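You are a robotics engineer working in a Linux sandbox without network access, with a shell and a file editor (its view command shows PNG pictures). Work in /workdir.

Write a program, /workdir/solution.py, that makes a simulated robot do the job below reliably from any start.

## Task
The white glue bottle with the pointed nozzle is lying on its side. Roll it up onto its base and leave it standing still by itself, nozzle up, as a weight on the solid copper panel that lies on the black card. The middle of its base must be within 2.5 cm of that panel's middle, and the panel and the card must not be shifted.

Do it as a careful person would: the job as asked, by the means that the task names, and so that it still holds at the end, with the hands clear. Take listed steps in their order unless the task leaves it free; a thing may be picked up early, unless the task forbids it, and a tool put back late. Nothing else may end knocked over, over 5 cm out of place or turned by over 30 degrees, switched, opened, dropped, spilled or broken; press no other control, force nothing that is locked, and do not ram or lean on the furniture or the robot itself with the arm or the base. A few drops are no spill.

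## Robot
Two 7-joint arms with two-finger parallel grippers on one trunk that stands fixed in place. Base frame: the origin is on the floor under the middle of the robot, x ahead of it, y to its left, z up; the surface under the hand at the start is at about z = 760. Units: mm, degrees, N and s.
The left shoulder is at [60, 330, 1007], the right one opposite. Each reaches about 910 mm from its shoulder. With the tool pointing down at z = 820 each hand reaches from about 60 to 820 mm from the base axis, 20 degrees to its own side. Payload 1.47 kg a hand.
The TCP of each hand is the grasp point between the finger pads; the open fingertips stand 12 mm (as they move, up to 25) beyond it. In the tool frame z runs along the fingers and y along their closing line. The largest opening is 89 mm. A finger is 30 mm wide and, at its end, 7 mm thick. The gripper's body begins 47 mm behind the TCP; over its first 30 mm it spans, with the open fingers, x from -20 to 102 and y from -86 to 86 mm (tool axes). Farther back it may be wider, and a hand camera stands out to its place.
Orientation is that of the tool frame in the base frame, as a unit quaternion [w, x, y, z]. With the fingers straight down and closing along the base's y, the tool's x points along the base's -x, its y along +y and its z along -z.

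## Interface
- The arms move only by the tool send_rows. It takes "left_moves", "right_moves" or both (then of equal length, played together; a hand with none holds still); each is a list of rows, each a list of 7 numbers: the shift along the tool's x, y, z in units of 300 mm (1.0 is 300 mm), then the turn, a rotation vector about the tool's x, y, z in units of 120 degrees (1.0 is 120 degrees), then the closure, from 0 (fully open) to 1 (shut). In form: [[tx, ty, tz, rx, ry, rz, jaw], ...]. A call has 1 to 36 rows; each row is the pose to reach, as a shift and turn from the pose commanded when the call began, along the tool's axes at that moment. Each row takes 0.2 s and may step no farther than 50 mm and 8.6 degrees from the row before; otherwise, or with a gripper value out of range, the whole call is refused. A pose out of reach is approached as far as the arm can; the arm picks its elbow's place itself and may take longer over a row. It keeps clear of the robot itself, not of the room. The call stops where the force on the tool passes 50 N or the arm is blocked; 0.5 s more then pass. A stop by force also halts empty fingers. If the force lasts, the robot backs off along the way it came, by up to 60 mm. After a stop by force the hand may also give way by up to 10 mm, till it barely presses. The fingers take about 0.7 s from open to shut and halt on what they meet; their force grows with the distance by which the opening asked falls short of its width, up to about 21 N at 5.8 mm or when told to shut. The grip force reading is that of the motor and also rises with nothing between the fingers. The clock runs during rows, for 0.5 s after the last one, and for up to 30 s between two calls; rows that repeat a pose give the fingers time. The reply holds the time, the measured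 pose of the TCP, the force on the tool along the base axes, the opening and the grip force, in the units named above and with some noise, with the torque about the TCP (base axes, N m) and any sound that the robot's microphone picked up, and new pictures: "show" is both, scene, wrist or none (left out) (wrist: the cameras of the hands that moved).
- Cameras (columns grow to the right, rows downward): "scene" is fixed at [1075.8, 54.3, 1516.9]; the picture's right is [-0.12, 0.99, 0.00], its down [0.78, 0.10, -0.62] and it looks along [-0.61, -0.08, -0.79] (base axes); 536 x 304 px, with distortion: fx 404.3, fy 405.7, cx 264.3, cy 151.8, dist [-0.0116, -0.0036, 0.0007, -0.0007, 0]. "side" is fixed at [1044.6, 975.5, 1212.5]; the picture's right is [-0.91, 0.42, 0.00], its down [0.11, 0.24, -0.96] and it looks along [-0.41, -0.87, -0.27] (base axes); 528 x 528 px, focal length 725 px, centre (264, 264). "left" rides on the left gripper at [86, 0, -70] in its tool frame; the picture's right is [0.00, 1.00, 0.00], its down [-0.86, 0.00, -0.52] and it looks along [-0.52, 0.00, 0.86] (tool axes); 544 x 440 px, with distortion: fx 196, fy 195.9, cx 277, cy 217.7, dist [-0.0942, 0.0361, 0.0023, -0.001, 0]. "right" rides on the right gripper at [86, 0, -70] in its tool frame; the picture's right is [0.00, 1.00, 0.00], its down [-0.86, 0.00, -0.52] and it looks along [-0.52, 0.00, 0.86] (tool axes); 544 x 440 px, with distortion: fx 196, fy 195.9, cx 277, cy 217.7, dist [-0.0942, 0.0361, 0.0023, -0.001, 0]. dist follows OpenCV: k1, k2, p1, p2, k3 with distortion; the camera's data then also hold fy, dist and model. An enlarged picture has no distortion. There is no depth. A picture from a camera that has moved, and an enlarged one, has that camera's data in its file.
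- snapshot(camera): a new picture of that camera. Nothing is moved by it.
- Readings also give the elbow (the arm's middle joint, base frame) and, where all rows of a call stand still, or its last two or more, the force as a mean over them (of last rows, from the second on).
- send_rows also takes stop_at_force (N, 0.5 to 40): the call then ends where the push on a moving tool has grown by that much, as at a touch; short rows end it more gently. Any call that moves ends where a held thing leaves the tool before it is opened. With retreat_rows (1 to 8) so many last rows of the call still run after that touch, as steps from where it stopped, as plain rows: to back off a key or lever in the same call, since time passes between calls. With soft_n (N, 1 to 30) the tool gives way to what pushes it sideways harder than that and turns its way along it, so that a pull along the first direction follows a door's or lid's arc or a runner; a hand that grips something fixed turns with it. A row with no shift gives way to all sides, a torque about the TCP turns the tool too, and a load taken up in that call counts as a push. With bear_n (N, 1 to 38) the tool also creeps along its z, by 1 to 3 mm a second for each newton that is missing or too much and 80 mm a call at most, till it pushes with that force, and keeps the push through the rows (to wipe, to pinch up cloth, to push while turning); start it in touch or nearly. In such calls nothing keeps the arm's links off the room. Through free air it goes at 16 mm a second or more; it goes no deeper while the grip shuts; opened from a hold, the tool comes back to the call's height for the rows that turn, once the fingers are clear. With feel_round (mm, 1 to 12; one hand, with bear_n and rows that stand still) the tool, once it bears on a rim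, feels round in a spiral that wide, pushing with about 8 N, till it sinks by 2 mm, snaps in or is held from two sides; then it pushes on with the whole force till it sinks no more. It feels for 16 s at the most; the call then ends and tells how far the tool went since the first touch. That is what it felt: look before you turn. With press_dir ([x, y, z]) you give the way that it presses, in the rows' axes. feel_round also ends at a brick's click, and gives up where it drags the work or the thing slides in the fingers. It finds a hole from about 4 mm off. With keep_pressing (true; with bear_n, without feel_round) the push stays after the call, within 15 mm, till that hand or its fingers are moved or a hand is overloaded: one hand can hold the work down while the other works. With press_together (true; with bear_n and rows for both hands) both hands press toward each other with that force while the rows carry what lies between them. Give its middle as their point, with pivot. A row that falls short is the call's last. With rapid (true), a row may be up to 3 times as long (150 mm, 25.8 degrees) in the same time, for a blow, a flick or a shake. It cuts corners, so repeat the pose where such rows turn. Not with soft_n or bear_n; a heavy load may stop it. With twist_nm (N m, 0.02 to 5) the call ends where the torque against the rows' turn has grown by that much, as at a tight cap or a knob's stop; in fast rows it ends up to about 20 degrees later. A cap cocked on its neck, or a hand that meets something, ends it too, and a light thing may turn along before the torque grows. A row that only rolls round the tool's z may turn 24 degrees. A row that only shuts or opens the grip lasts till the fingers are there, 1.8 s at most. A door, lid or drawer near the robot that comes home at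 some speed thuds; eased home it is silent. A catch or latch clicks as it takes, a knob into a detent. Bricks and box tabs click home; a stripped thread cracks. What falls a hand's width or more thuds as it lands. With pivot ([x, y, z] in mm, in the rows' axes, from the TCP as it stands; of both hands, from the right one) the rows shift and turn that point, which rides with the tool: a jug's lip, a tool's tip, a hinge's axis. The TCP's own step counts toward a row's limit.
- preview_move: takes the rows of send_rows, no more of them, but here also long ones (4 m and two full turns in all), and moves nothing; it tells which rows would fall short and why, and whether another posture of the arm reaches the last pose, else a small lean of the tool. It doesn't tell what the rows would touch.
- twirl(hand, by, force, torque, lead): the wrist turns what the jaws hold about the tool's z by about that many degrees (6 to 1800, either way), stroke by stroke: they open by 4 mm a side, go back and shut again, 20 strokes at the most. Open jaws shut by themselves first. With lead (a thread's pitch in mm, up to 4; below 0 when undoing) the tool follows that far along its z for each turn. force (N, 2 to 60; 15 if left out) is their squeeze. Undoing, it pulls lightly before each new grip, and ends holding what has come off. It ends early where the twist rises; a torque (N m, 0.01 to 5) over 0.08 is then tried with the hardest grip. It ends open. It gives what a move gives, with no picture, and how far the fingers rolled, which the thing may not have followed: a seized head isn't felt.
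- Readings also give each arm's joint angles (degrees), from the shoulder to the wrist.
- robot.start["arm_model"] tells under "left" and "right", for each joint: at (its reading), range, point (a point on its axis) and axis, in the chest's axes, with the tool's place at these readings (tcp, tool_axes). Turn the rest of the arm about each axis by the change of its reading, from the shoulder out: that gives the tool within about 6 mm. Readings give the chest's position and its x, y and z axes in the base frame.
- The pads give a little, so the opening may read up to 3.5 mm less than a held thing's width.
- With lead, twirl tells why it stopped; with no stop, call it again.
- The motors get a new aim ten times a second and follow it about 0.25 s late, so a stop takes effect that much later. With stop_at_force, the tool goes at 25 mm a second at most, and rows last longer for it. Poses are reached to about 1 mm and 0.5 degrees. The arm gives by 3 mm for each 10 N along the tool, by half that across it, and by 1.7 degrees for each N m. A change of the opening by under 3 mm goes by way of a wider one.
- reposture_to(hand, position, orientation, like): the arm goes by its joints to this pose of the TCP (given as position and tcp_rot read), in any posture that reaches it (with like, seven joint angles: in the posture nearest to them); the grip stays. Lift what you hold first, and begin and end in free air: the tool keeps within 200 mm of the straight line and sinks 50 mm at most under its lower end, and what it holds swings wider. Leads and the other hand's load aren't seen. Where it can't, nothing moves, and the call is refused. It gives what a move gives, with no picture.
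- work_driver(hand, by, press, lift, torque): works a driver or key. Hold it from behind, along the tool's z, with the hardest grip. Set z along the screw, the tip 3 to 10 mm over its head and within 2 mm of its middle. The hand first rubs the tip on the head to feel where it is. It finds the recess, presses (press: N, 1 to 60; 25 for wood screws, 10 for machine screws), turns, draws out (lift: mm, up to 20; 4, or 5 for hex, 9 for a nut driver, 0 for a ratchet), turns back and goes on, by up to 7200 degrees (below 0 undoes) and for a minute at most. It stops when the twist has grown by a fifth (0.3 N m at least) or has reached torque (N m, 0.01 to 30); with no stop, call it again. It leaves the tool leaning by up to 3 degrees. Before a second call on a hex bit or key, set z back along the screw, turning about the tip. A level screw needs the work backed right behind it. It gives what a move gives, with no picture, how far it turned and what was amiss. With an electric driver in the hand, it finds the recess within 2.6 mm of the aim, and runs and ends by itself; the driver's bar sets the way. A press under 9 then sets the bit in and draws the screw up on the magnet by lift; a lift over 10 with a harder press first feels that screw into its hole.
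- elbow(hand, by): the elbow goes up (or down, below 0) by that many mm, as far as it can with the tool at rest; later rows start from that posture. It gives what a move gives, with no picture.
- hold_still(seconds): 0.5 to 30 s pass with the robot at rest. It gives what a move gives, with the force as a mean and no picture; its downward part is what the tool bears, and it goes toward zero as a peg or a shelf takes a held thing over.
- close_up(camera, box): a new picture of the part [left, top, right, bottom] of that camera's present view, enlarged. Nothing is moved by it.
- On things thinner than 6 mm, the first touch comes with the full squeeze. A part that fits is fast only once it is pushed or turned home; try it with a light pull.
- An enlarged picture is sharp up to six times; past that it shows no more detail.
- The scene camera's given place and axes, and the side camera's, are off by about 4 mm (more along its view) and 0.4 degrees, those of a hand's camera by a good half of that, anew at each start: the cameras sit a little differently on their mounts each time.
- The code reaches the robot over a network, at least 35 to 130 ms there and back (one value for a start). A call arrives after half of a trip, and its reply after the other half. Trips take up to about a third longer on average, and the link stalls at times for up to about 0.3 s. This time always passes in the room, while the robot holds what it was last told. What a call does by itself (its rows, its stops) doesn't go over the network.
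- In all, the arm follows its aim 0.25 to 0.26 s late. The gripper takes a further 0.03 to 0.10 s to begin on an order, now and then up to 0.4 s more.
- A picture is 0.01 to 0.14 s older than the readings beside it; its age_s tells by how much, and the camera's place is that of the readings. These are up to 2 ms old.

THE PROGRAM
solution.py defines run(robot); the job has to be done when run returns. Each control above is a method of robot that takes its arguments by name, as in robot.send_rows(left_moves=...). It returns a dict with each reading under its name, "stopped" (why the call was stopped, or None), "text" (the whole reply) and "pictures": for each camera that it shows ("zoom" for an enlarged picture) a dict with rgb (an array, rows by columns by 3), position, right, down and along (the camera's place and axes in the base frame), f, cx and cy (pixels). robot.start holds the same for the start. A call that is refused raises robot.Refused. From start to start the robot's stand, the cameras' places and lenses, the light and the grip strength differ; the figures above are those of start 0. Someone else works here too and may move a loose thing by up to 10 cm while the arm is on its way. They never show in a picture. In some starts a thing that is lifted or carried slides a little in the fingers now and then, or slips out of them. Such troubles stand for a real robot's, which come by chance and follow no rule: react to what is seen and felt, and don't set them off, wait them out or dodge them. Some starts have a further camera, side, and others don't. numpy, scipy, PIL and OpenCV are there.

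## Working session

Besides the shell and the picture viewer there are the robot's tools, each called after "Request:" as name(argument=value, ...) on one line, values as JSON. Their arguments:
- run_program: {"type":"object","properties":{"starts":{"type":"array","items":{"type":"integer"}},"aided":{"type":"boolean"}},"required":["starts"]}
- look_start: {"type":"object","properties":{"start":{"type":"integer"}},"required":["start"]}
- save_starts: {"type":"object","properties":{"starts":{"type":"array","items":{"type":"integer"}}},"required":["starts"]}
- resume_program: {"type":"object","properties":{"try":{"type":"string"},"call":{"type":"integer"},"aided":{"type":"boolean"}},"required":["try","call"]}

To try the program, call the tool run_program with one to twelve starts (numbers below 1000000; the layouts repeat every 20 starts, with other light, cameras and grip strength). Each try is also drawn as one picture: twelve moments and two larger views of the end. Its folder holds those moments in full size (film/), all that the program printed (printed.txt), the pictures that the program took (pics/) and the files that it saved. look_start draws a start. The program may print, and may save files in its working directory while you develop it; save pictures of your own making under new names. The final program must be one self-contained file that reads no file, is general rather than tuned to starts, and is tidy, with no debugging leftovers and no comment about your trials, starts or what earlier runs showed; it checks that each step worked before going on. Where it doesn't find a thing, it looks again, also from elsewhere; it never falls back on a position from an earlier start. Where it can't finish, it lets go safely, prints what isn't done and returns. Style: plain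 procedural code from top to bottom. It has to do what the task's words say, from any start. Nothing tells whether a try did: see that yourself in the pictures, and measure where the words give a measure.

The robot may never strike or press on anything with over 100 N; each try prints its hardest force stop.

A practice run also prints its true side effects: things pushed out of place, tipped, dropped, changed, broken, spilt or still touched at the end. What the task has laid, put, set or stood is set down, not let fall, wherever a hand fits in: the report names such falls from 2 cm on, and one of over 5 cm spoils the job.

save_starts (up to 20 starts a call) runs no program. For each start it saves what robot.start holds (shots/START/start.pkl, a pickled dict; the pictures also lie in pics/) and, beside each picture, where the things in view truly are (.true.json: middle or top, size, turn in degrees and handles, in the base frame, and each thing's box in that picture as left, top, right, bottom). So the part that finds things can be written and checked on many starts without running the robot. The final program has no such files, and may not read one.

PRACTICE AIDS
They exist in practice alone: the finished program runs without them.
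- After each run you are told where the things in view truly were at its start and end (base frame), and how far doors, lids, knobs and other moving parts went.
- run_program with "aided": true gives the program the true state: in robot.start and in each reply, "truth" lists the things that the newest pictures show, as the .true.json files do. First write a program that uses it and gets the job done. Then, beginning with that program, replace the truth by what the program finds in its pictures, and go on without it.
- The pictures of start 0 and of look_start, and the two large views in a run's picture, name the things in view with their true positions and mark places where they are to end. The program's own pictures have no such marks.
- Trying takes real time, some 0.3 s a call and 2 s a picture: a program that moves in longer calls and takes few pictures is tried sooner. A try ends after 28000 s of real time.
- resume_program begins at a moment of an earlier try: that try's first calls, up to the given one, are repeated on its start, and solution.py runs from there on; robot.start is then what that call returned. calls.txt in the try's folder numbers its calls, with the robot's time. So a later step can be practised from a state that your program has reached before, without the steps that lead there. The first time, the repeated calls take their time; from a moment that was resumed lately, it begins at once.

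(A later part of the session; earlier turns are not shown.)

```bash
cd /workdir; ls runs/002_start0 runs/002_start0/pics | head -120; cat runs/002_start0/calls.txt; grep -v '^left\|^chest' runs/002_start0/printed.txt | cut -c1-700 | head -220
```

```text
runs/002_start0:
calls.txt
film
film.png
pics
printed.txt
shots.pkl
solution.py

runs/002_start0/pics:
000_left.json
000_left.png
000_right.json
000_right.png
000_scene.json
000_scene.png
000_side.json
000_side.png
001_scene.json
001_scene.png
002_zoom.json
002_zoom.png
003_side.json
003_side.png
004_zoom.json
004_zoom.png
008_right.json
008_right.png
008_scene.json
008_scene.png
009_right.json
009_right.png
010_zoom.json
010_zoom.png
011_right.json
011_right.png
012_zoom.json
012_zoom.png
013_right.json
013_right.png
013_scene.json
013_scene.png
014_right.json
014_right.png
015_zoom.json
015_zoom.png
016_right.json
016_right.png
016_scene.json
016_scene.png
017_right.json
017_right.png
018_zoom.json
018_zoom.png
019_right.json
019_right.png
019_scene.json
019_scene.png
020_right.json
020_right.png
020_scene.json
020_scene.png
022_right.json
022_right.png
022_scene.json
022_scene.png
024_right.json
024_right.png
024_scene.json
024_scene.png
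025_right.json
025_right.png
025_scene.json
025_scene.png
026_right.json
026_right.png
026_scene.json
026_scene.png
027_right.json
027_right.png
027_scene.json
027_scene.png
028_right.json
028_right.png
029_zoom.json
029_zoom.png
030_right.json
030_right.png
030_scene.json
030_scene.png
031_right.json
031_right.png
032_zoom.json
032_zoom.png
033_right.json
033_right.png
033_scene.json
033_scene.png
034_right.json
034_right.png
034_scene.json
034_scene.png
035_right.json
035_right.png
036_zoom.json
036_zoom.png
037_right.json
037_right.png
037_scene.json
037_scene.png
038_right.json
038_right.png
038_scene.json
038_scene.png
040_right.json
040_right.png
040_scene.json
040_scene.png
041_right.json
041_right.png
1 0.1 s snapshot
2 0.2 s close_up
3 0.3 s snapshot
4 0.4 s close_up
5 0.5 s preview_move
6 0.5 s preview_move
7 2.5 s reposture_to
8 3.9 s send_rows
9 4.0 s snapshot
10 4.1 s close_up
11 4.2 s snapshot
12 4.2 s close_up
13 6.2 s send_rows
14 6.3 s snapshot
15 6.3 s close_up
16 7.6 s send_rows
17 7.7 s snapshot
18 7.8 s close_up
19 10.1 s send_rows
20 11.7 s send_rows
21 13.3 s hold_still
22 14.2 s send_rows
23 15.9 s hold_still
24 18.8 s send_rows
25 21.4 s send_rows
26 22.8 s send_rows
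27 23.8 s send_rows
28 23.9 s snapshot
29 24.0 s close_up
30 26.5 s send_rows
31 26.6 s snapshot
32 26.7 s close_up
33 28.9 s send_rows
34 30.3 s send_rows
35 30.4 s snapshot
36 30.5 s close_up
37 31.5 s send_rows
38 35.0 s send_rows
39 36.6 s hold_still
40 39.0 s send_rows
41 43.4 s send_rows
42 44.8 s send_rows
43 45.8 s send_rows
44 45.9 s snapshot
45 46.0 s close_up
46 46.0 s snapshot
47 46.1 s close_up
/workdir/runs/002_start0 ['stopped', 'text', 'time_s', 'left_position', 'left_tcp_rot', 'left_wrist_force', 'left_wrist_torque', 'left_width', 'left_finger_force', 'left_joint angles', 'left_elbow', 'right_position', 'right_tcp_rot', 'right_wrist_force', 'right_wrist_torque', 'right_width', 'right_finger_force', 'right_joint angles', 'right_elbow', 'chest position', 'chest axes', 'truth', 'pictures', 'arm_model']
scene_b [142, 205, 224, 287] 3.74 times; it has an f, cx and cy of its own {'position': array([1075.8,   54.3, 1516.9]), 'right': array([-0.1245,  0.9922,  0.    ]), 'down': array([ 0.7819,  0.0981, -0.6156]), 'along': array([-0.6108, -0.0766, -0.7881]), 'f': 1512.1, 'cx': 572.4, 'cy': -198.3, 'age_s': 0.02, 'rgb': (306, 536, 3)} ['stopped', 'text', '3.74 times; it has an f, cx and cy of its own', 'truth', 'pictures']
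side_b [95, 289, 178, 373] 6.29 times; it has an f, cx and cy of its own {'position': array([1044.6,  975.5, 1212.5]), 'right': array([-0.9069,  0.4213,  0.    ]), 'down': array([ 0.1128,  0.2428, -0.9635]), 'along': array([-0.4059, -0.8738, -0.2677]), 'f': 4559.2, 'cx': 1065.4, 'cy': -157.1, 'age_s': 0.029, 'rgb': (528, 528, 3)} ['stopped', 'text', '6.29 times; it has an f, cx and cy of its own', 'truth', 'pictures']
{'stopped': None, 'text': 'right hand would fall short: row 9, 10, 11 (row 9: the arm is stretched; short by 4.0 mm and 0.0 degrees; no clear posture reaches the last pose from here; it does with the tool turned by [16.0, -24.0, -7.0] degrees about the base axes)', 'right hand would fall short': 'row 9, 10, 11 (row 9: the arm is stretched; short by 4.0 mm and 0.0 degrees; no clear posture reaches the last pose from here; it does with the tool turned by [16.0, -24.0, -7.0] degrees about the base axes)', 'truth': [{'name': 'craft glue bottle', 'centre': [758.0, -145.0, 780.0], 'size': [44.0, 32.0, 114.0], 'yaw': -99.0, 'tilt': 90, 'foot_top_z': [764.0, 797.0]}, {'name': 'copper spacer panel', 
{'stopped': None, 'text': 'every row is in reach', 'every row is in reach': '', 'truth': [{'name': 'craft glue bottle', 'centre': [758.0, -145.0, 780.0], 'size': [44.0, 32.0, 114.0], 'yaw': -99.0, 'tilt': 90, 'foot_top_z': [764.0, 797.0]}, {'name': 'copper spacer panel', 'centre': [637.0, 95.0, 766.0], 'size': [78.0, 117.0, 0.0], 'yaw': -93.0, 'tilt': 0, 'foot_top_z': [765.0, 766.0]}, {'name': 'white background panel', 'centre': [665.0, -300.0, 760.0], 'size': [100.0, 70.0, 0.0], 'yaw': -92.0, 'tilt': 0, 'foot_top_z': [760.0, 760.0]}, {'name': 'copper art deco frame', 'centre': [646.0, -4.0, 765.0], 'size': [83.0, 121.0, 0.0], 'yaw': -95.0, 'tilt': 0, 'foot_top_z': [765.0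, 765.0]}, {'name': 
time_s: 2.5
right_position: [519.9, -100.3, 929.7]
right_tcp_rot: [0.001, 0.079, 0.997, -0.002]
right_wrist_force: [0.5, -0.3, 1.2]
right_wrist_torque: [-0.02, 0.01, -0.02]
right_width: 88.6
right_finger_force: 0.0
right_joint angles: [26.2, 10.4, 0.5, 110.4, -0.4, 59.2, -144.1]
right_elbow: [154.4, -281.5, 1285.7]
GO [600 -50 920] 
 time_s: 3.9
right_position: [600.6, -48.9, 920.2]
right_tcp_rot: [0.084, 0.079, 0.993, -0.005]
right_wrist_force: [0.7, 0.0, -0.9]
right_wrist_torque: [0.03, 0.05, -0.02]
right_width: 88.6
right_finger_force: 0.1
right_joint angles: [29.0, 23.4, 0.3, 96.1, -7.4, 53.0, -137.5]
right_elbow: [203.4, -252.4, 1255.9]
right joints allow a turn about the tool's z of: [350.0, -40.0]
w1 [184, 214, 282, 311] 4.41 times; it has an f, cx and cy of its own {'position': array([505.5, -33.2, 975.2]), 'right': array([0.1575, 0.9875, 0.0037]), 'down': array([ 0.7464, -0.1215,  0.6542]), 'along': array([ 0.6465, -0.1002, -0.7563]), 'f': 863.4, 'cx': 472.5, 'cy': 16.9, 'age_s': 0.026, 'rgb': (442, 544, 3)} ['stopped', 'text', '4.41 times; it has an f, cx and cy of its own', 'truth', 'pictures']
w1p [316, 86, 486, 256] 2.44 times; it has an f, cx and cy of its own {'position': array([505.4, -33.3, 975.3]), 'right': array([0.1575, 0.9875, 0.0043]), 'down': array([ 0.746 , -0.1218,  0.6547]), 'along': array([ 0.647 , -0.0998, -0.7559]), 'f': 477.4, 'cx': -48.5, 'cy': 343.3, 'age_s': 0.04, 'rgb': (442, 544, 3)} ['stopped', 'text', '2.44 times; it has an f, cx and cy of its own', 'truth', 'pictures']
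GO [ 743. -143.  890.] 
 time_s: 6.2
right_position: [742.4, -141.9, 889.9]
right_tcp_rot: [0.089, 0.077, 0.993, -0.007]
right_wrist_force: [-0.1, -0.5, -0.3]
right_wrist_torque: [0.05, 0.0, 0.01]
right_width: 88.6
right_finger_force: 0.2
right_joint angles: [16.7, 45.7, 0.0, 65.8, -5.1, 59.5, -152.2]
right_elbow: [297.3, -259.9, 1173.6]
right joints allow a turn about the tool's z of: [350.0, -30.0]
w2 [206, 123, 345, 262] 3.08 times; it has an f, cx and cy of its own {'position': array([ 647.5, -126.2,  944.8]), 'right': array([ 1.549e-01,  9.880e-01, -9.000e-04]), 'down': array([ 0.7412, -0.1156,  0.6612]), 'along': array([ 0.6531, -0.103 , -0.7502]), 'f': 604.4, 'cx': 276.5, 'cy': 302.9, 'age_s': 0.026, 'rgb': (442, 544, 3)} ['stopped', 'text', '3.08 times; it has an f, cx and cy of its own', 'truth', 'pictures']
GO [ 743. -143.  830.] 
 time_s: 7.6
right_position: [744.1, -143.4, 829.7]
right_tcp_rot: [0.087, 0.078, 0.993, -0.008]
right_wrist_force: [0.9, 1.0, -0.3]
right_wrist_torque: [-0.01, 0.01, 0.0]
right_width: 88.6
right_finger_force: 0.1
right_joint angles: [16.2, 49.7, 0.3, 68.8, -5.8, 52.6, -151.4]
right_elbow: [308.6, -257.1, 1156.6]
right joints allow a turn about the tool's z of: [350.0, -30.0]
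w3 [192, 151, 361, 320] 2.53 times; it has an f, cx and cy of its own {'position': array([ 649.4, -127.6,  884.3]), 'right': array([ 0.1566,  0.9876, -0.0028]), 'down': array([ 0.7433, -0.1161,  0.6588]), 'along': array([ 0.6504, -0.1053, -0.7523]), 'f': 495.1, 'cx': 272.8, 'cy': 173.8, 'age_s': 0.043, 'rgb': (442, 544, 3)} ['stopped', 'text', '2.53 times; it has an f, cx and cy of its own', 'truth', 'pictures']
GO [ 743. -143.  794.] 
 time_s: 10.1
right_position: [742.9, -142.4, 801.9]
right_tcp_rot: [0.091, 0.078, 0.993, -0.004]
right_wrist_force: [-0.5, -0.6, 0.9]
right_wrist_torque: [0.05, 0.03, 0.05]
right_width: 88.6
right_finger_force: 0.0
right_joint angles: [17.2, 51.2, -1.2, 71.1, -4.2, 48.3, -152.0]
right_elbow: [309.7, -255.0, 1150.1]
right joints allow a turn about the tool's z of: [350.0, -30.0]
stopped in row 2 (right hand): the force on the tool changed by as much as was asked; the commanded pose now lies on the row's line, as far along as the tool got
GO [ 743. -142.  802.] 
 time_s: 11.7
right_position: [742.1, -143.1, 800.8]
right_tcp_rot: [0.087, 0.078, 0.993, -0.004]
right_wrist_force: [0.3, -0.4, -0.1]
right_mean force: [0.34, 0.62, 4.24]
right_wrist_torque: [-0.01, 0.01, 0.0]
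right_width: 0.0
right_finger_force: 16.1
right_joint angles: [17.0, 51.4, -1.1, 70.8, -4.2, 48.7, -152.1]
right_elbow: [310.9, -253.9, 1149.0]
right joints allow a turn about the tool's z of: [350.0, -30.0]
time_s: 13.3
right_position: [742.2, -143.0, 801.2]
right_tcp_rot: [0.087, 0.078, 0.993, -0.003]
right_wrist_force: [0.2, 0.1, 0.1]
right_mean force: [0.01, 0.12, -0.01]
right_wrist_torque: [0.01, 0.01, -0.02]
right_width: 0.0
right_finger_force: 15.6
right_joint angles: [17.0, 51.4, -1.1, 70.8, -4.2, 48.7, -152.1]
right_elbow: [310.9, -253.9, 1149.0]
GO [ 743. -142.  827.] 
 time_s: 14.2
right_position: [742.4, -142.4, 827.7]
right_tcp_rot: [0.092, 0.078, 0.993, -0.007]
right_wrist_force: [0.2, 0.3, 0.4]
right_wrist_torque: [0.01, -0.01, 0.04]
right_width: 0.0
right_finger_force: 15.6
right_joint angles: [17.3, 49.1, -1.1, 70.5, -4.8, 51.0, -151.7]
right_elbow: [306.1, -255.7, 1161.0]
right joints allow a turn about the tool's z of: [350.0, -30.0]
time_s: 15.9
right_position: [742.4, -142.4, 827.3]
right_tcp_rot: [0.091, 0.078, 0.993, -0.007]
right_wrist_force: [1.0, -0.1, 1.2]
right_mean force: [-0.1, 0.15, -0.12]
right_wrist_torque: [0.04, -0.02, -0.02]
right_width: 0.0
right_finger_force: 15.8
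right_joint angles: [17.3, 49.1, -1.1, 70.4, -4.8, 51.1, -151.7]
right_elbow: [306.1, -255.7, 1161.0]
GO [ 470. -140.  827.] 
 time_s: 18.8
right_position: [470.5, -140.3, 828.0]
right_tcp_rot: [0.091, 0.079, 0.993, -0.003]
right_wrist_force: [-0.2, -1.1, -0.3]
right_wrist_torque: [0.04, -0.02, -0.02]
right_width: 0.0
right_finger_force: 15.8
right_joint angles: [24.5, 5.1, 1.5, 139.3, -12.5, 27.4, -134.3]
right_elbow: [130.7, -298.0, 1295.2]
right joints allow a turn about the tool's z of: [310.0, -40.0]
GO [ 470. -140.  790.] 
 time_s: 21.4
right_position: [469.6, -140.2, 789.2]
right_tcp_rot: [0.09, 0.079, 0.993, -0.004]
right_wrist_force: [-0.2, 0.1, 0.1]
right_wrist_torque: [-0.04, 0.01, -0.02]
right_width: 0.0
right_finger_force: 16.4
right_joint angles: [24.7, 11.0, 0.7, 140.1, -15.8, 20.9, -131.2]
right_elbow: [156.6, -284.5, 1283.9]
right joints allow a turn about the tool's z of: [360.0, -50.0]
GO [ 470. -140.  789.] 
 time_s: 22.8
right_position: [469.5, -140.3, 789.2]
right_tcp_rot: [0.09, 0.079, 0.993, -0.004]
right_wrist_force: [0.5, 1.1, -0.5]
right_mean force: [0.04, -0.19, -0.1]
right_wrist_torque: [-0.01, 0.0, -0.02]
right_width: 88.9
right_finger_force: 0.1
right_joint angles: [24.7, 10.9, 0.7, 140.1, -15.8, 20.9, -131.2]
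right_elbow: [156.6, -284.5, 1283.9]
right joints allow a turn about the tool's z of: [360.0, -50.0]
GO [ 470. -140.  829.] 
 time_s: 23.8
right_position: [470.7, -141.0, 829.5]
right_tcp_rot: [0.091, 0.079, 0.993, -0.003]
right_wrist_force: [-0.7, -0.4, 0.6]
right_wrist_torque: [-0.02, 0.04, -0.04]
right_width: 88.9
right_finger_force: 0.1
right_joint angles: [23.7, 4.9, 2.2, 139.3, -12.4, 27.6, -134.5]
right_elbow: [129.2, -295.4, 1291.7]
right joints allow a turn about the tool's z of: [310.0, -40.0]
w4 [194, 149, 360, 315] 2.58 times; it has an f, cx and cy of its own {'position': array([ 375.6, -125.7,  883.3]), 'right': array([0.1565, 0.9876, 0.0068]), 'down': array([ 0.7393, -0.1217,  0.6623]), 'along': array([ 0.6549, -0.0986, -0.7492]), 'f': 504.9, 'cx': 271.4, 'cy': 182.5, 'age_s': 0.05, 'rgb': (442, 544, 3)} ['stopped', 'text', '2.58 times; it has an f, cx and cy of its own', 'truth', 'pictures']
GO [ 490. -143.  829.] 
 time_s: 26.5
right_position: [488.7, -142.3, 828.6]
right_tcp_rot: [-0.381, 0.07, 0.922, 0.028]
right_wrist_force: [0.3, -0.1, 0.7]
right_wrist_torque: [-0.02, 0.0, -0.02]
right_width: 88.9
right_finger_force: 0.2
right_joint angles: [12.9, 43.4, 2.6, 81.2, 15.1, 97.3, -159.6]
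right_elbow: [289.9, -272.8, 1183.4]
right joints allow a turn about the tool's z of: [360.0, -20.0]
w5 [195, 192, 357, 355] 2.60 times; it has an f, cx and cy of its own {'position': array([ 478.7, -140.3,  939.2]), 'right': array([ 0.1521,  0.9883, -0.0033]), 'down': array([ 0.9596, -0.1485, -0.2391]), 'along': array([-0.2368,  0.0332, -0.971 ]), 'f': 509.0, 'cx': 274.1, 'cy': 68.1, 'age_s': 0.046, 'rgb': (442, 544, 3)} ['stopped', 'text', '2.60 times; it has an f, cx and cy of its own', 'truth', 'pictures']
GO [ 480. -142.  790.] 
 time_s: 28.9
right_position: [479.4, -142.2, 788.9]
right_tcp_rot: [-0.382, 0.074, 0.921, 0.029]
right_wrist_force: [0.0, -1.2, -0.6]
right_wrist_torque: [-0.02, 0.03, -0.02]
right_width: 88.9
right_finger_force: 0.1
right_joint angles: [12.8, 45.3, 3.0, 85.0, 15.2, 91.7, -160.4]
right_elbow: [299.3, -273.3, 1176.1]
right joints allow a turn about the tool's z of: [360.0, -60.0]
GO [ 479. -142.  789.] 
 time_s: 30.3
right_position: [479.6, -142.3, 789.0]
right_tcp_rot: [-0.382, 0.075, 0.921, 0.03]
right_wrist_force: [0.1, 0.5, 0.2]
right_mean force: [-0.03, -0.13, -0.25]
right_wrist_torque: [-0.01, 0.0, 0.01]
right_width: 0.0
right_finger_force: 15.5
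right_joint angles: [12.8, 45.2, 3.0, 85.0, 15.2, 91.7, -160.4]
right_elbow: [299.3, -273.3, 1176.1]
right joints allow a turn about the tool's z of: [360.0, -60.0]
w6 [168, 184, 387, 403] 1.91 times; it has an f, cx and cy of its own {'position': array([ 469.2, -139.5,  899.7]), 'right': array([ 0.1599,  0.9871, -0.0035]), 'down': array([ 0.9583, -0.1561, -0.2395]), 'along': array([-0.237 ,  0.035 , -0.9709]), 'f': 374.6, 'cx': 270.1, 'cy': 66.7, 'age_s': 0.023, 'rgb': (442, 544, 3)} ['stopped', 'text', '1.91 times; it has an f, cx and cy of its own', 'truth', 'pictures']
GO [ 479. -142.  839.] 
 time_s: 31.5
right_position: [479.3, -143.6, 839.6]
right_tcp_rot: [-0.381, 0.075, 0.921, 0.03]
right_wrist_force: [-0.8, -0.2, -1.4]
right_wrist_torque: [0.03, 0.02, -0.02]
right_width: 0.0
right_finger_force: 15.6
right_joint angles: [13.4, 40.4, 1.9, 84.4, 15.9, 97.1, -159.5]
right_elbow: [282.0, -276.2, 1196.9]
right joints allow a turn about the tool's z of: [360.0, -20.0]
GO [ 479. -142.  859.] 
 time_s: 35.0
right_position: [480.1, -140.5, 859.6]
right_tcp_rot: [0.378, 0.071, 0.922, -0.028]
right_wrist_force: [-0.3, 0.4, 0.7]
right_wrist_torque: [-0.01, -0.02, -0.02]
right_width: 0.0
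right_finger_force: 15.5
right_joint angles: [27.6, -0.9, 1.4, 145.6, -95.7, 25.5, -54.7]
right_elbow: [102.0, -309.8, 1300.7]
right joints allow a turn about the tool's z of: [230.0, -120.0]
time_s: 36.6
right_position: [480.1, -140.5, 859.4]
right_tcp_rot: [0.378, 0.072, 0.923, -0.029]
right_wrist_force: [-0.5, -0.4, -0.1]
right_mean force: [-0.22, 0.0, -0.04]
right_wrist_torque: [-0.01, 0.0, -0.03]
right_width: 0.0
right_finger_force: 15.4
right_joint angles: [27.6, -0.9, 1.4, 145.6, -95.4, 25.6, -55.0]
right_elbow: [102.0, -309.8, 1300.7]
```

View /workdir/runs/002_start0/film.png

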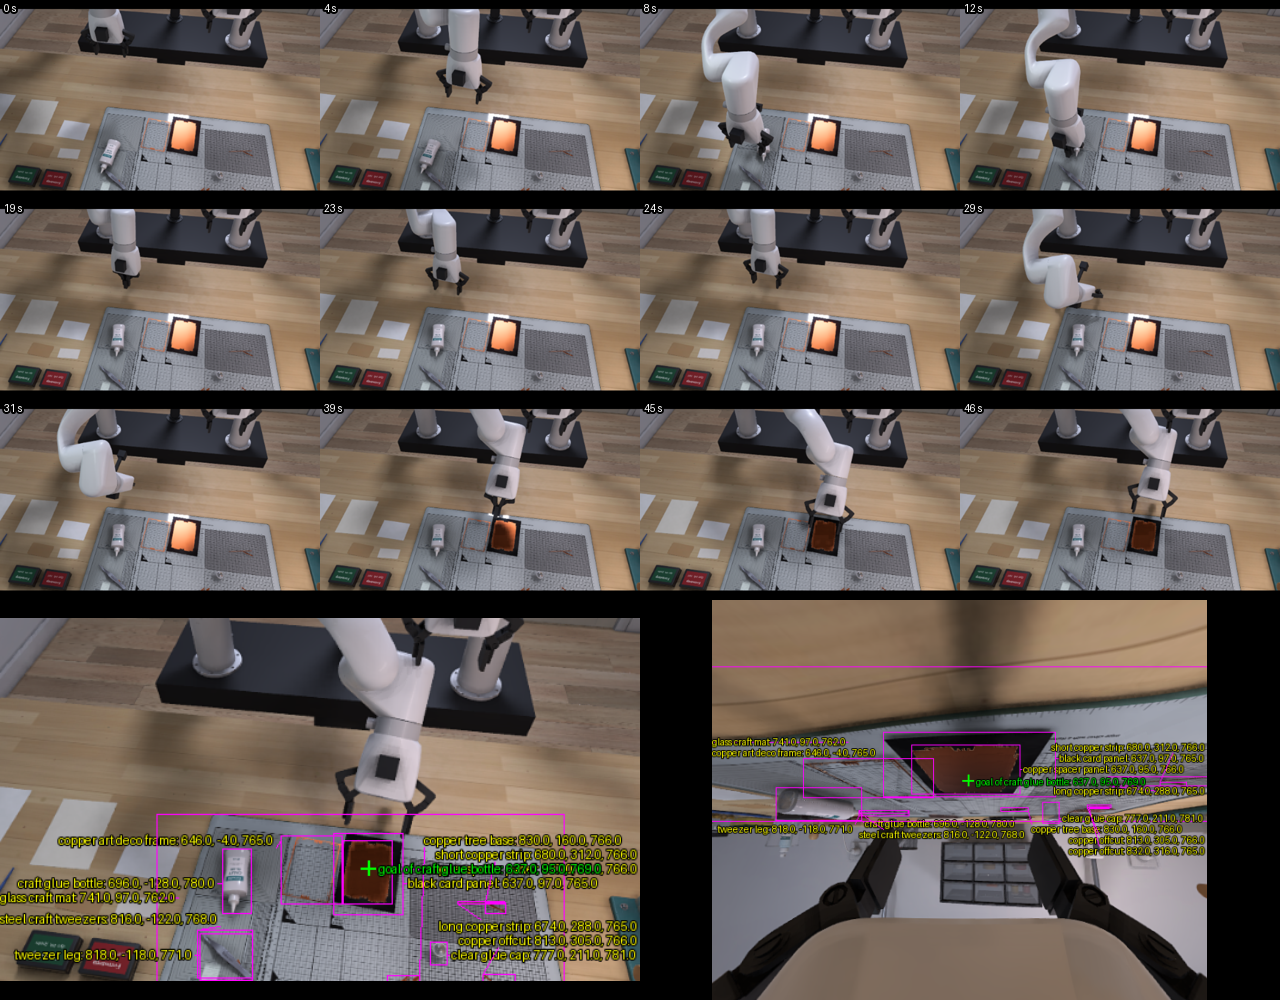

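```bash
cd /workdir; cat > dev/mont.py <<'E'
import sys
from PIL import Image,ImageDraw
def mont(files,out,cols=3,scale=1):
    ims=[Image.open(f).convert('RGB') for f in files]
    ims=[i.resize((int(i.width*scale),int(i.height*scale))) for i in ims]
    W=max(i.width for i in ims);H=max(i.height for i in ims)
    M=Image.new('RGB',(W*cols,H*((len(ims)+cols-1)//cols)))
    for k,i in enumerate(ims):
        ImageDraw.Draw(i).text((3,3),'/'.join(files[k].split('/')[-3:]),fill=(255,255,0)); M.paste(i,((k%cols)*W,(k//cols)*H))
    M.save(out)
if __name__=='__main__': mont(sys.argv[4:],sys.argv[1],int(sys.argv[2]),float(sys.argv[3]))
E
cd runs/002_start0/pics; python3 ../../../dev/mont.py /tmp/a.png 3 1 002_zoom.png 004_zoom.png 008_right.png 010_zoom.png 012_zoom.png 013_right.png 015_zoom.png 016_right.png 019_right.png
```

```text
(no output)
```

View /tmp/a.png

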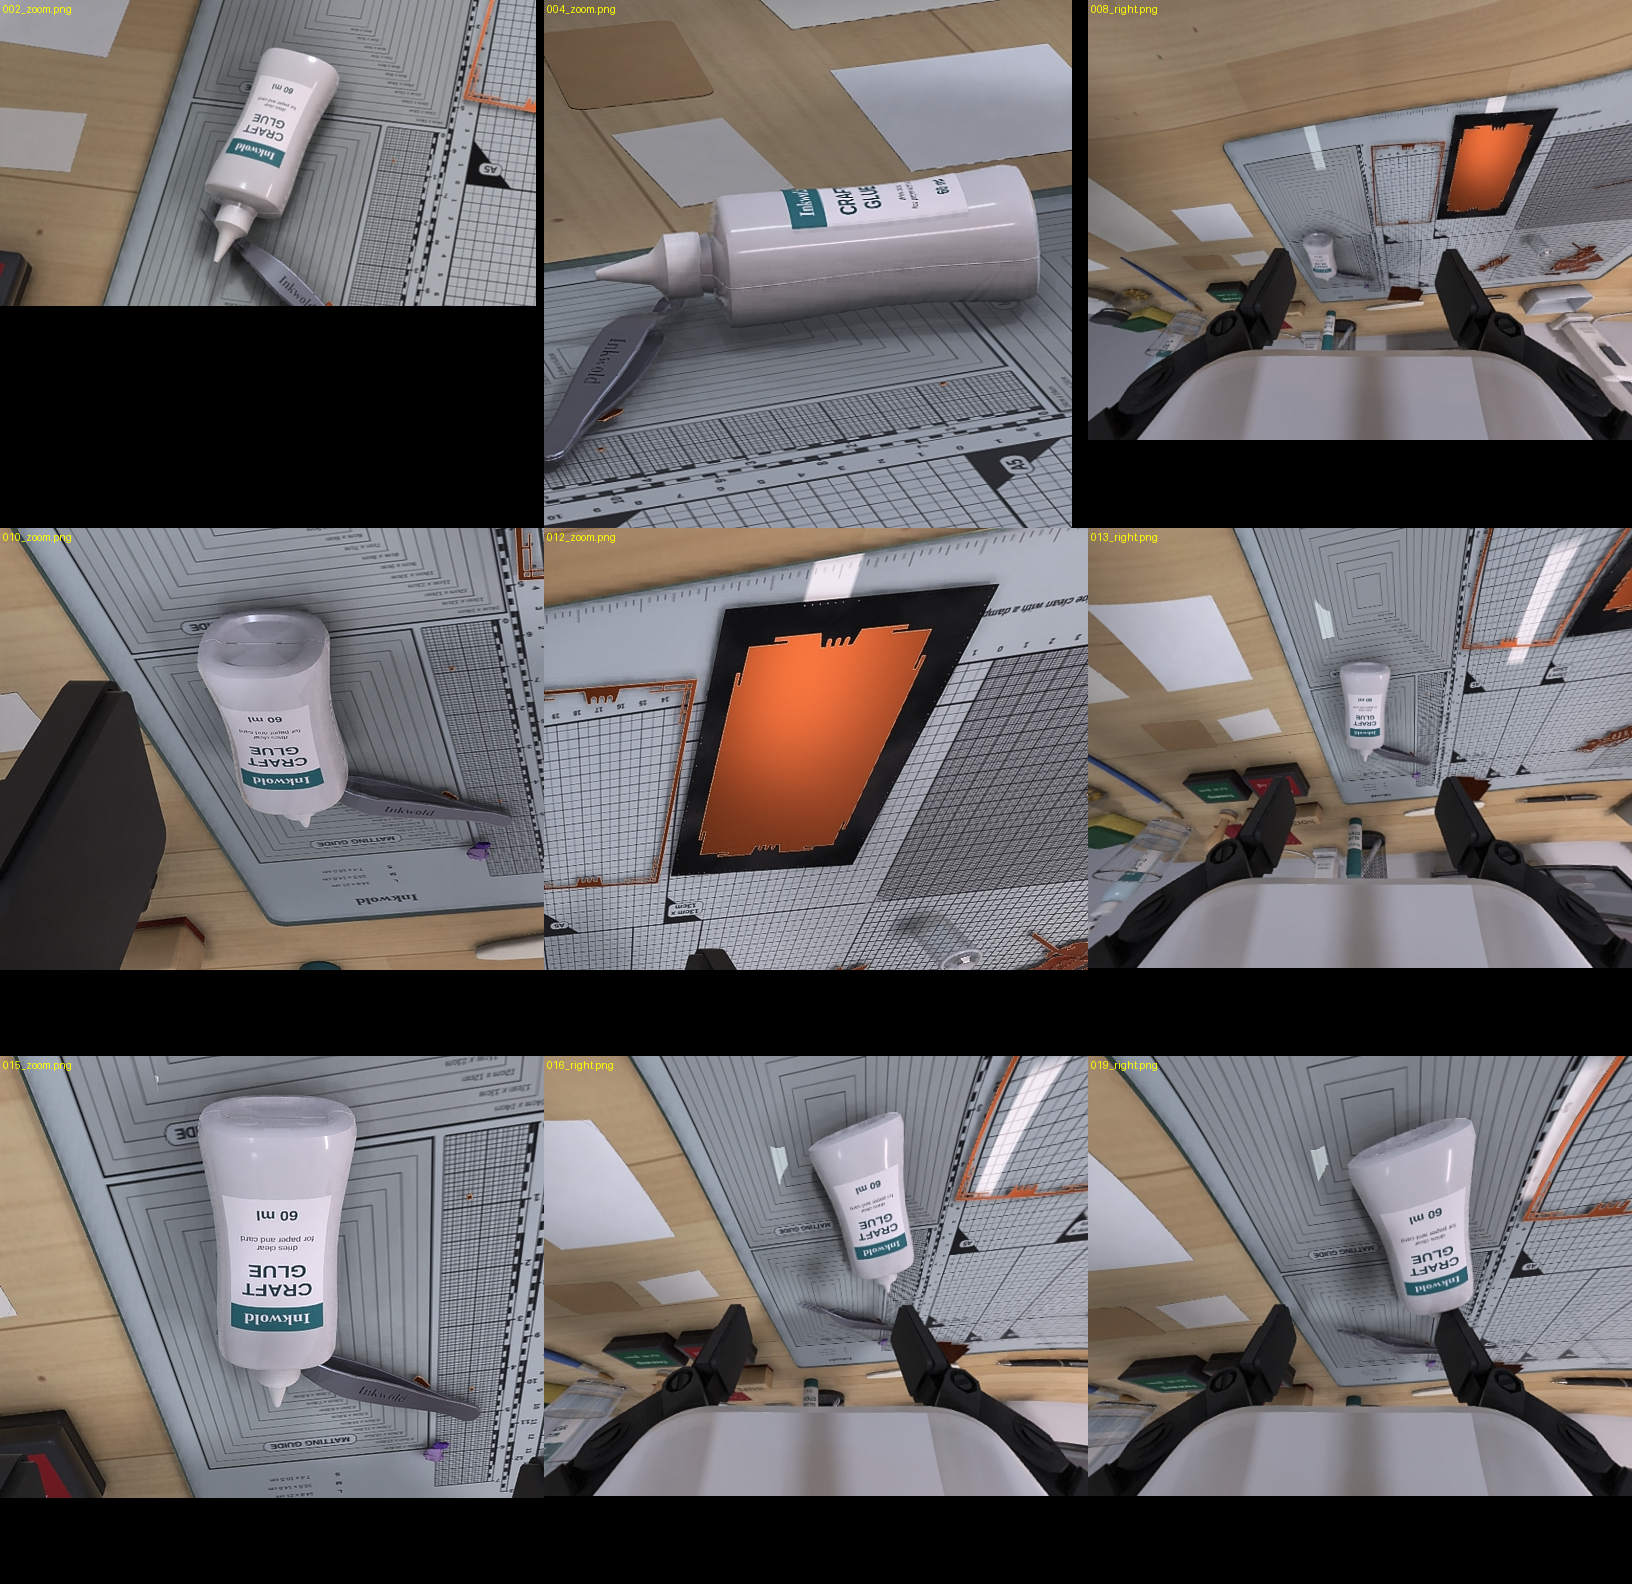

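```bash
cd /workdir; cat > solution.py <<'E'
import pickle, os
import numpy as np
from scipy.spatial.transform import Rotation as Rot

def tool(yaw, lean):
    return Rot.from_euler('z', yaw, degrees=True) * Rot.from_euler('y', 180 - lean, degrees=True)

def run(robot):
    st = {'r': robot.start, 'truth': robot.start['truth']}
    shots = []
    def keep(r):
        if 'right_position' in r: st['r'] = r
        if r.get('truth'): st['truth'] = r['truth']
        return r
    def thing(n):
        for t in st['truth']:
            if t['name'] == n: return t
    def pose(h='right'):
        r = st['r']; w, x, y, z = r[h + '_tcp_rot']
        return np.array(r[h + '_position']), Rot.from_quat([x, y, z, w])
    def rows_to(p, R, jaw, mm=30, deg=6, h='right'):
        p0, R0 = pose(h)
        d = R0.inv().apply(np.array(p) - p0); w = np.degrees((R0.inv() * R).as_rotvec())
        n = int(min(36, max(1, np.ceil(np.linalg.norm(d) / mm), np.ceil(np.linalg.norm(w) / deg))))
        return [list(map(float, np.r_[d * k / n / 300, w * k / n / 120, jaw])) for k in range(1, n + 1)]
    def go(p, R, jaw, mm=30, deg=6, h='right', **kw):
        r = keep(robot.send_rows(**{h + '_moves': rows_to(p, R, jaw, mm, deg, h)}, **kw))
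        print('GO', np.round(p), r['time_s'], r[h + '_position'], 'w', r[h + '_width'], r[h + '_finger_force'], 'F', r[h + '_wrist_force'], r[h + '_joint angles'], r['stopped'],
              [l for l in r['text'].split('\n') if not l.startswith(('left_', 'right_', 'chest', 'time', 'right joints', 'left joints'))])
        return r
    def proj(c, P):
        v = np.array(P) - c['position']
        z = v @ c['along']
        return c['cx'] + c['f'] * (v @ c['right']) / z, c['cy'] + c['f'] * (v @ c['down']) / z, z
    def look(name, scene=False):
        pics = {'right': keep(robot.snapshot(camera='right'))['pictures']['right']}
        t = thing('craft glue bottle')
        if scene:
            c = robot.start['pictures']['scene']
            u, v, z = proj(c, t['centre']); h = 100 * c['f'] / z
            H, W = c['rgb'].shape[:2]
            box = [int(max(0, u - h)), int(max(0, v - h)), int(min(W, u + h)), int(min(H, v + h))]
            try: pics['zoom'] = robot.close_up(camera='scene', box=box)['pictures']['zoom']
            except robot.Refused as e: print(e)
        p, R = pose()
        print('LOOK', name, t['centre'], t['yaw'], t['tilt'], t['foot_top_z'], 'in tool', np.round(R.inv().apply(np.array(t['centre']) - p), 1))
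        shots.append(dict(name=name, pics=pics, bottle=t, panel=thing('copper spacer panel'), tcp=p, rot=R.as_matrix(), width=st['r']['right_width']))
        pickle.dump(shots, open('shots.pkl', 'wb'))
        hd = t['yaw'] + 90
        a = np.array([np.cos(np.radians(hd)), np.sin(np.radians(hd)), 0])
        return np.array(t['centre']) - 57 * a, a, hd
    def grasp(lean, s, name):
        b, a, hd = look(name + '0')
        for k in range(3):
            R = tool(hd, lean)
            go(b + s * a + [0, 0, 55], R, 0)
            b2, a, hd2 = look(name + 'h', True)
            moved = np.linalg.norm(b2 - b) > 5
            b, hd = b2, hd2
            if not moved: break
        go(b + s * a + [0, 0, 14], R, 0, stop_at_force=4)
        go(b + s * a + [0, 0, -10], R, 0, stop_at_force=3, mm=1.5)
        p, R = pose()
        look(name + 't')
        up = 12 * np.cos(np.radians(lean)) + 3
        go(p + [0, 0, up], R, 0)
        go(p + [0, 0, up], R, 1)
        look(name + 'g')
        return p + [0, 0, up], R
    pn = np.array(thing('copper spacer panel')['centre'])
    go([330, 430, 1050], tool(25, 0), 0, h='left')
    r = keep(robot.reposture_to(hand='right', position=[480, -120, 960], orientation=[float(x) for x in np.roll(tool(-9, 0).as_quat(), 1)], like=[26, 10, 0, 110, 0, 60, -145]))
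    go([620, -60, 920], tool(-9, 0), 0)
    p, R = grasp(20, 38, 'a')
    go(p + [0, 0, 25], R, 1, mm=15)
    look('lift')
    R = tool(-9, 20)
    go([450, -140, p[2] + 25], R, 1, mm=20)
    look('carried', True)
    if st['r']['right_width'] < 20: return
    go([450, -140, p[2] + 3], R, 1, stop_at_force=2)
    go([450, -140, p[2] - 14], R, 1, stop_at_force=2, mm=1)
    p, R = pose()
    go(p, R, 0)
    go(p + [0, 0, 45], R, 0)
    p, R = grasp(-45, 56, 'b')
    go(p + [0, 0, 20], R, 1, mm=15)
    look('lift2')
    R = tool(-9, 45)
    go([p[0], p[1], 760 + 56 + 28], R, 1, deg=5)
    look('up', True)
    if st['r']['right_width'] < 20: return
    R = tool(10, 45)
    q = pn - R.apply([0, 0, 1]) * [1, 1, 0] / .707 * 14
    go([q[0] - 110, q[1] - 20, 766 + 56 + 25], R, 1, mm=20)
    look('near', True)
    go([q[0], q[1], 766 + 56 + 25], R, 1, mm=15)
    look('over', True)
    if st['r']['right_width'] < 20: return
    go([q[0], q[1], 766 + 56 + 8], R, 1, stop_at_force=2)
    go([q[0], q[1], 766 + 56 - 12], R, 1, stop_at_force=2, mm=1)
    p, R = pose()
    look('down')
    go(p, R, 0.4)
    go(p, R, 0)
    go(p + R.apply([0, 0, -100]), R, 0, mm=20)
    look('end', True)
E
```

```text
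(no output)
```

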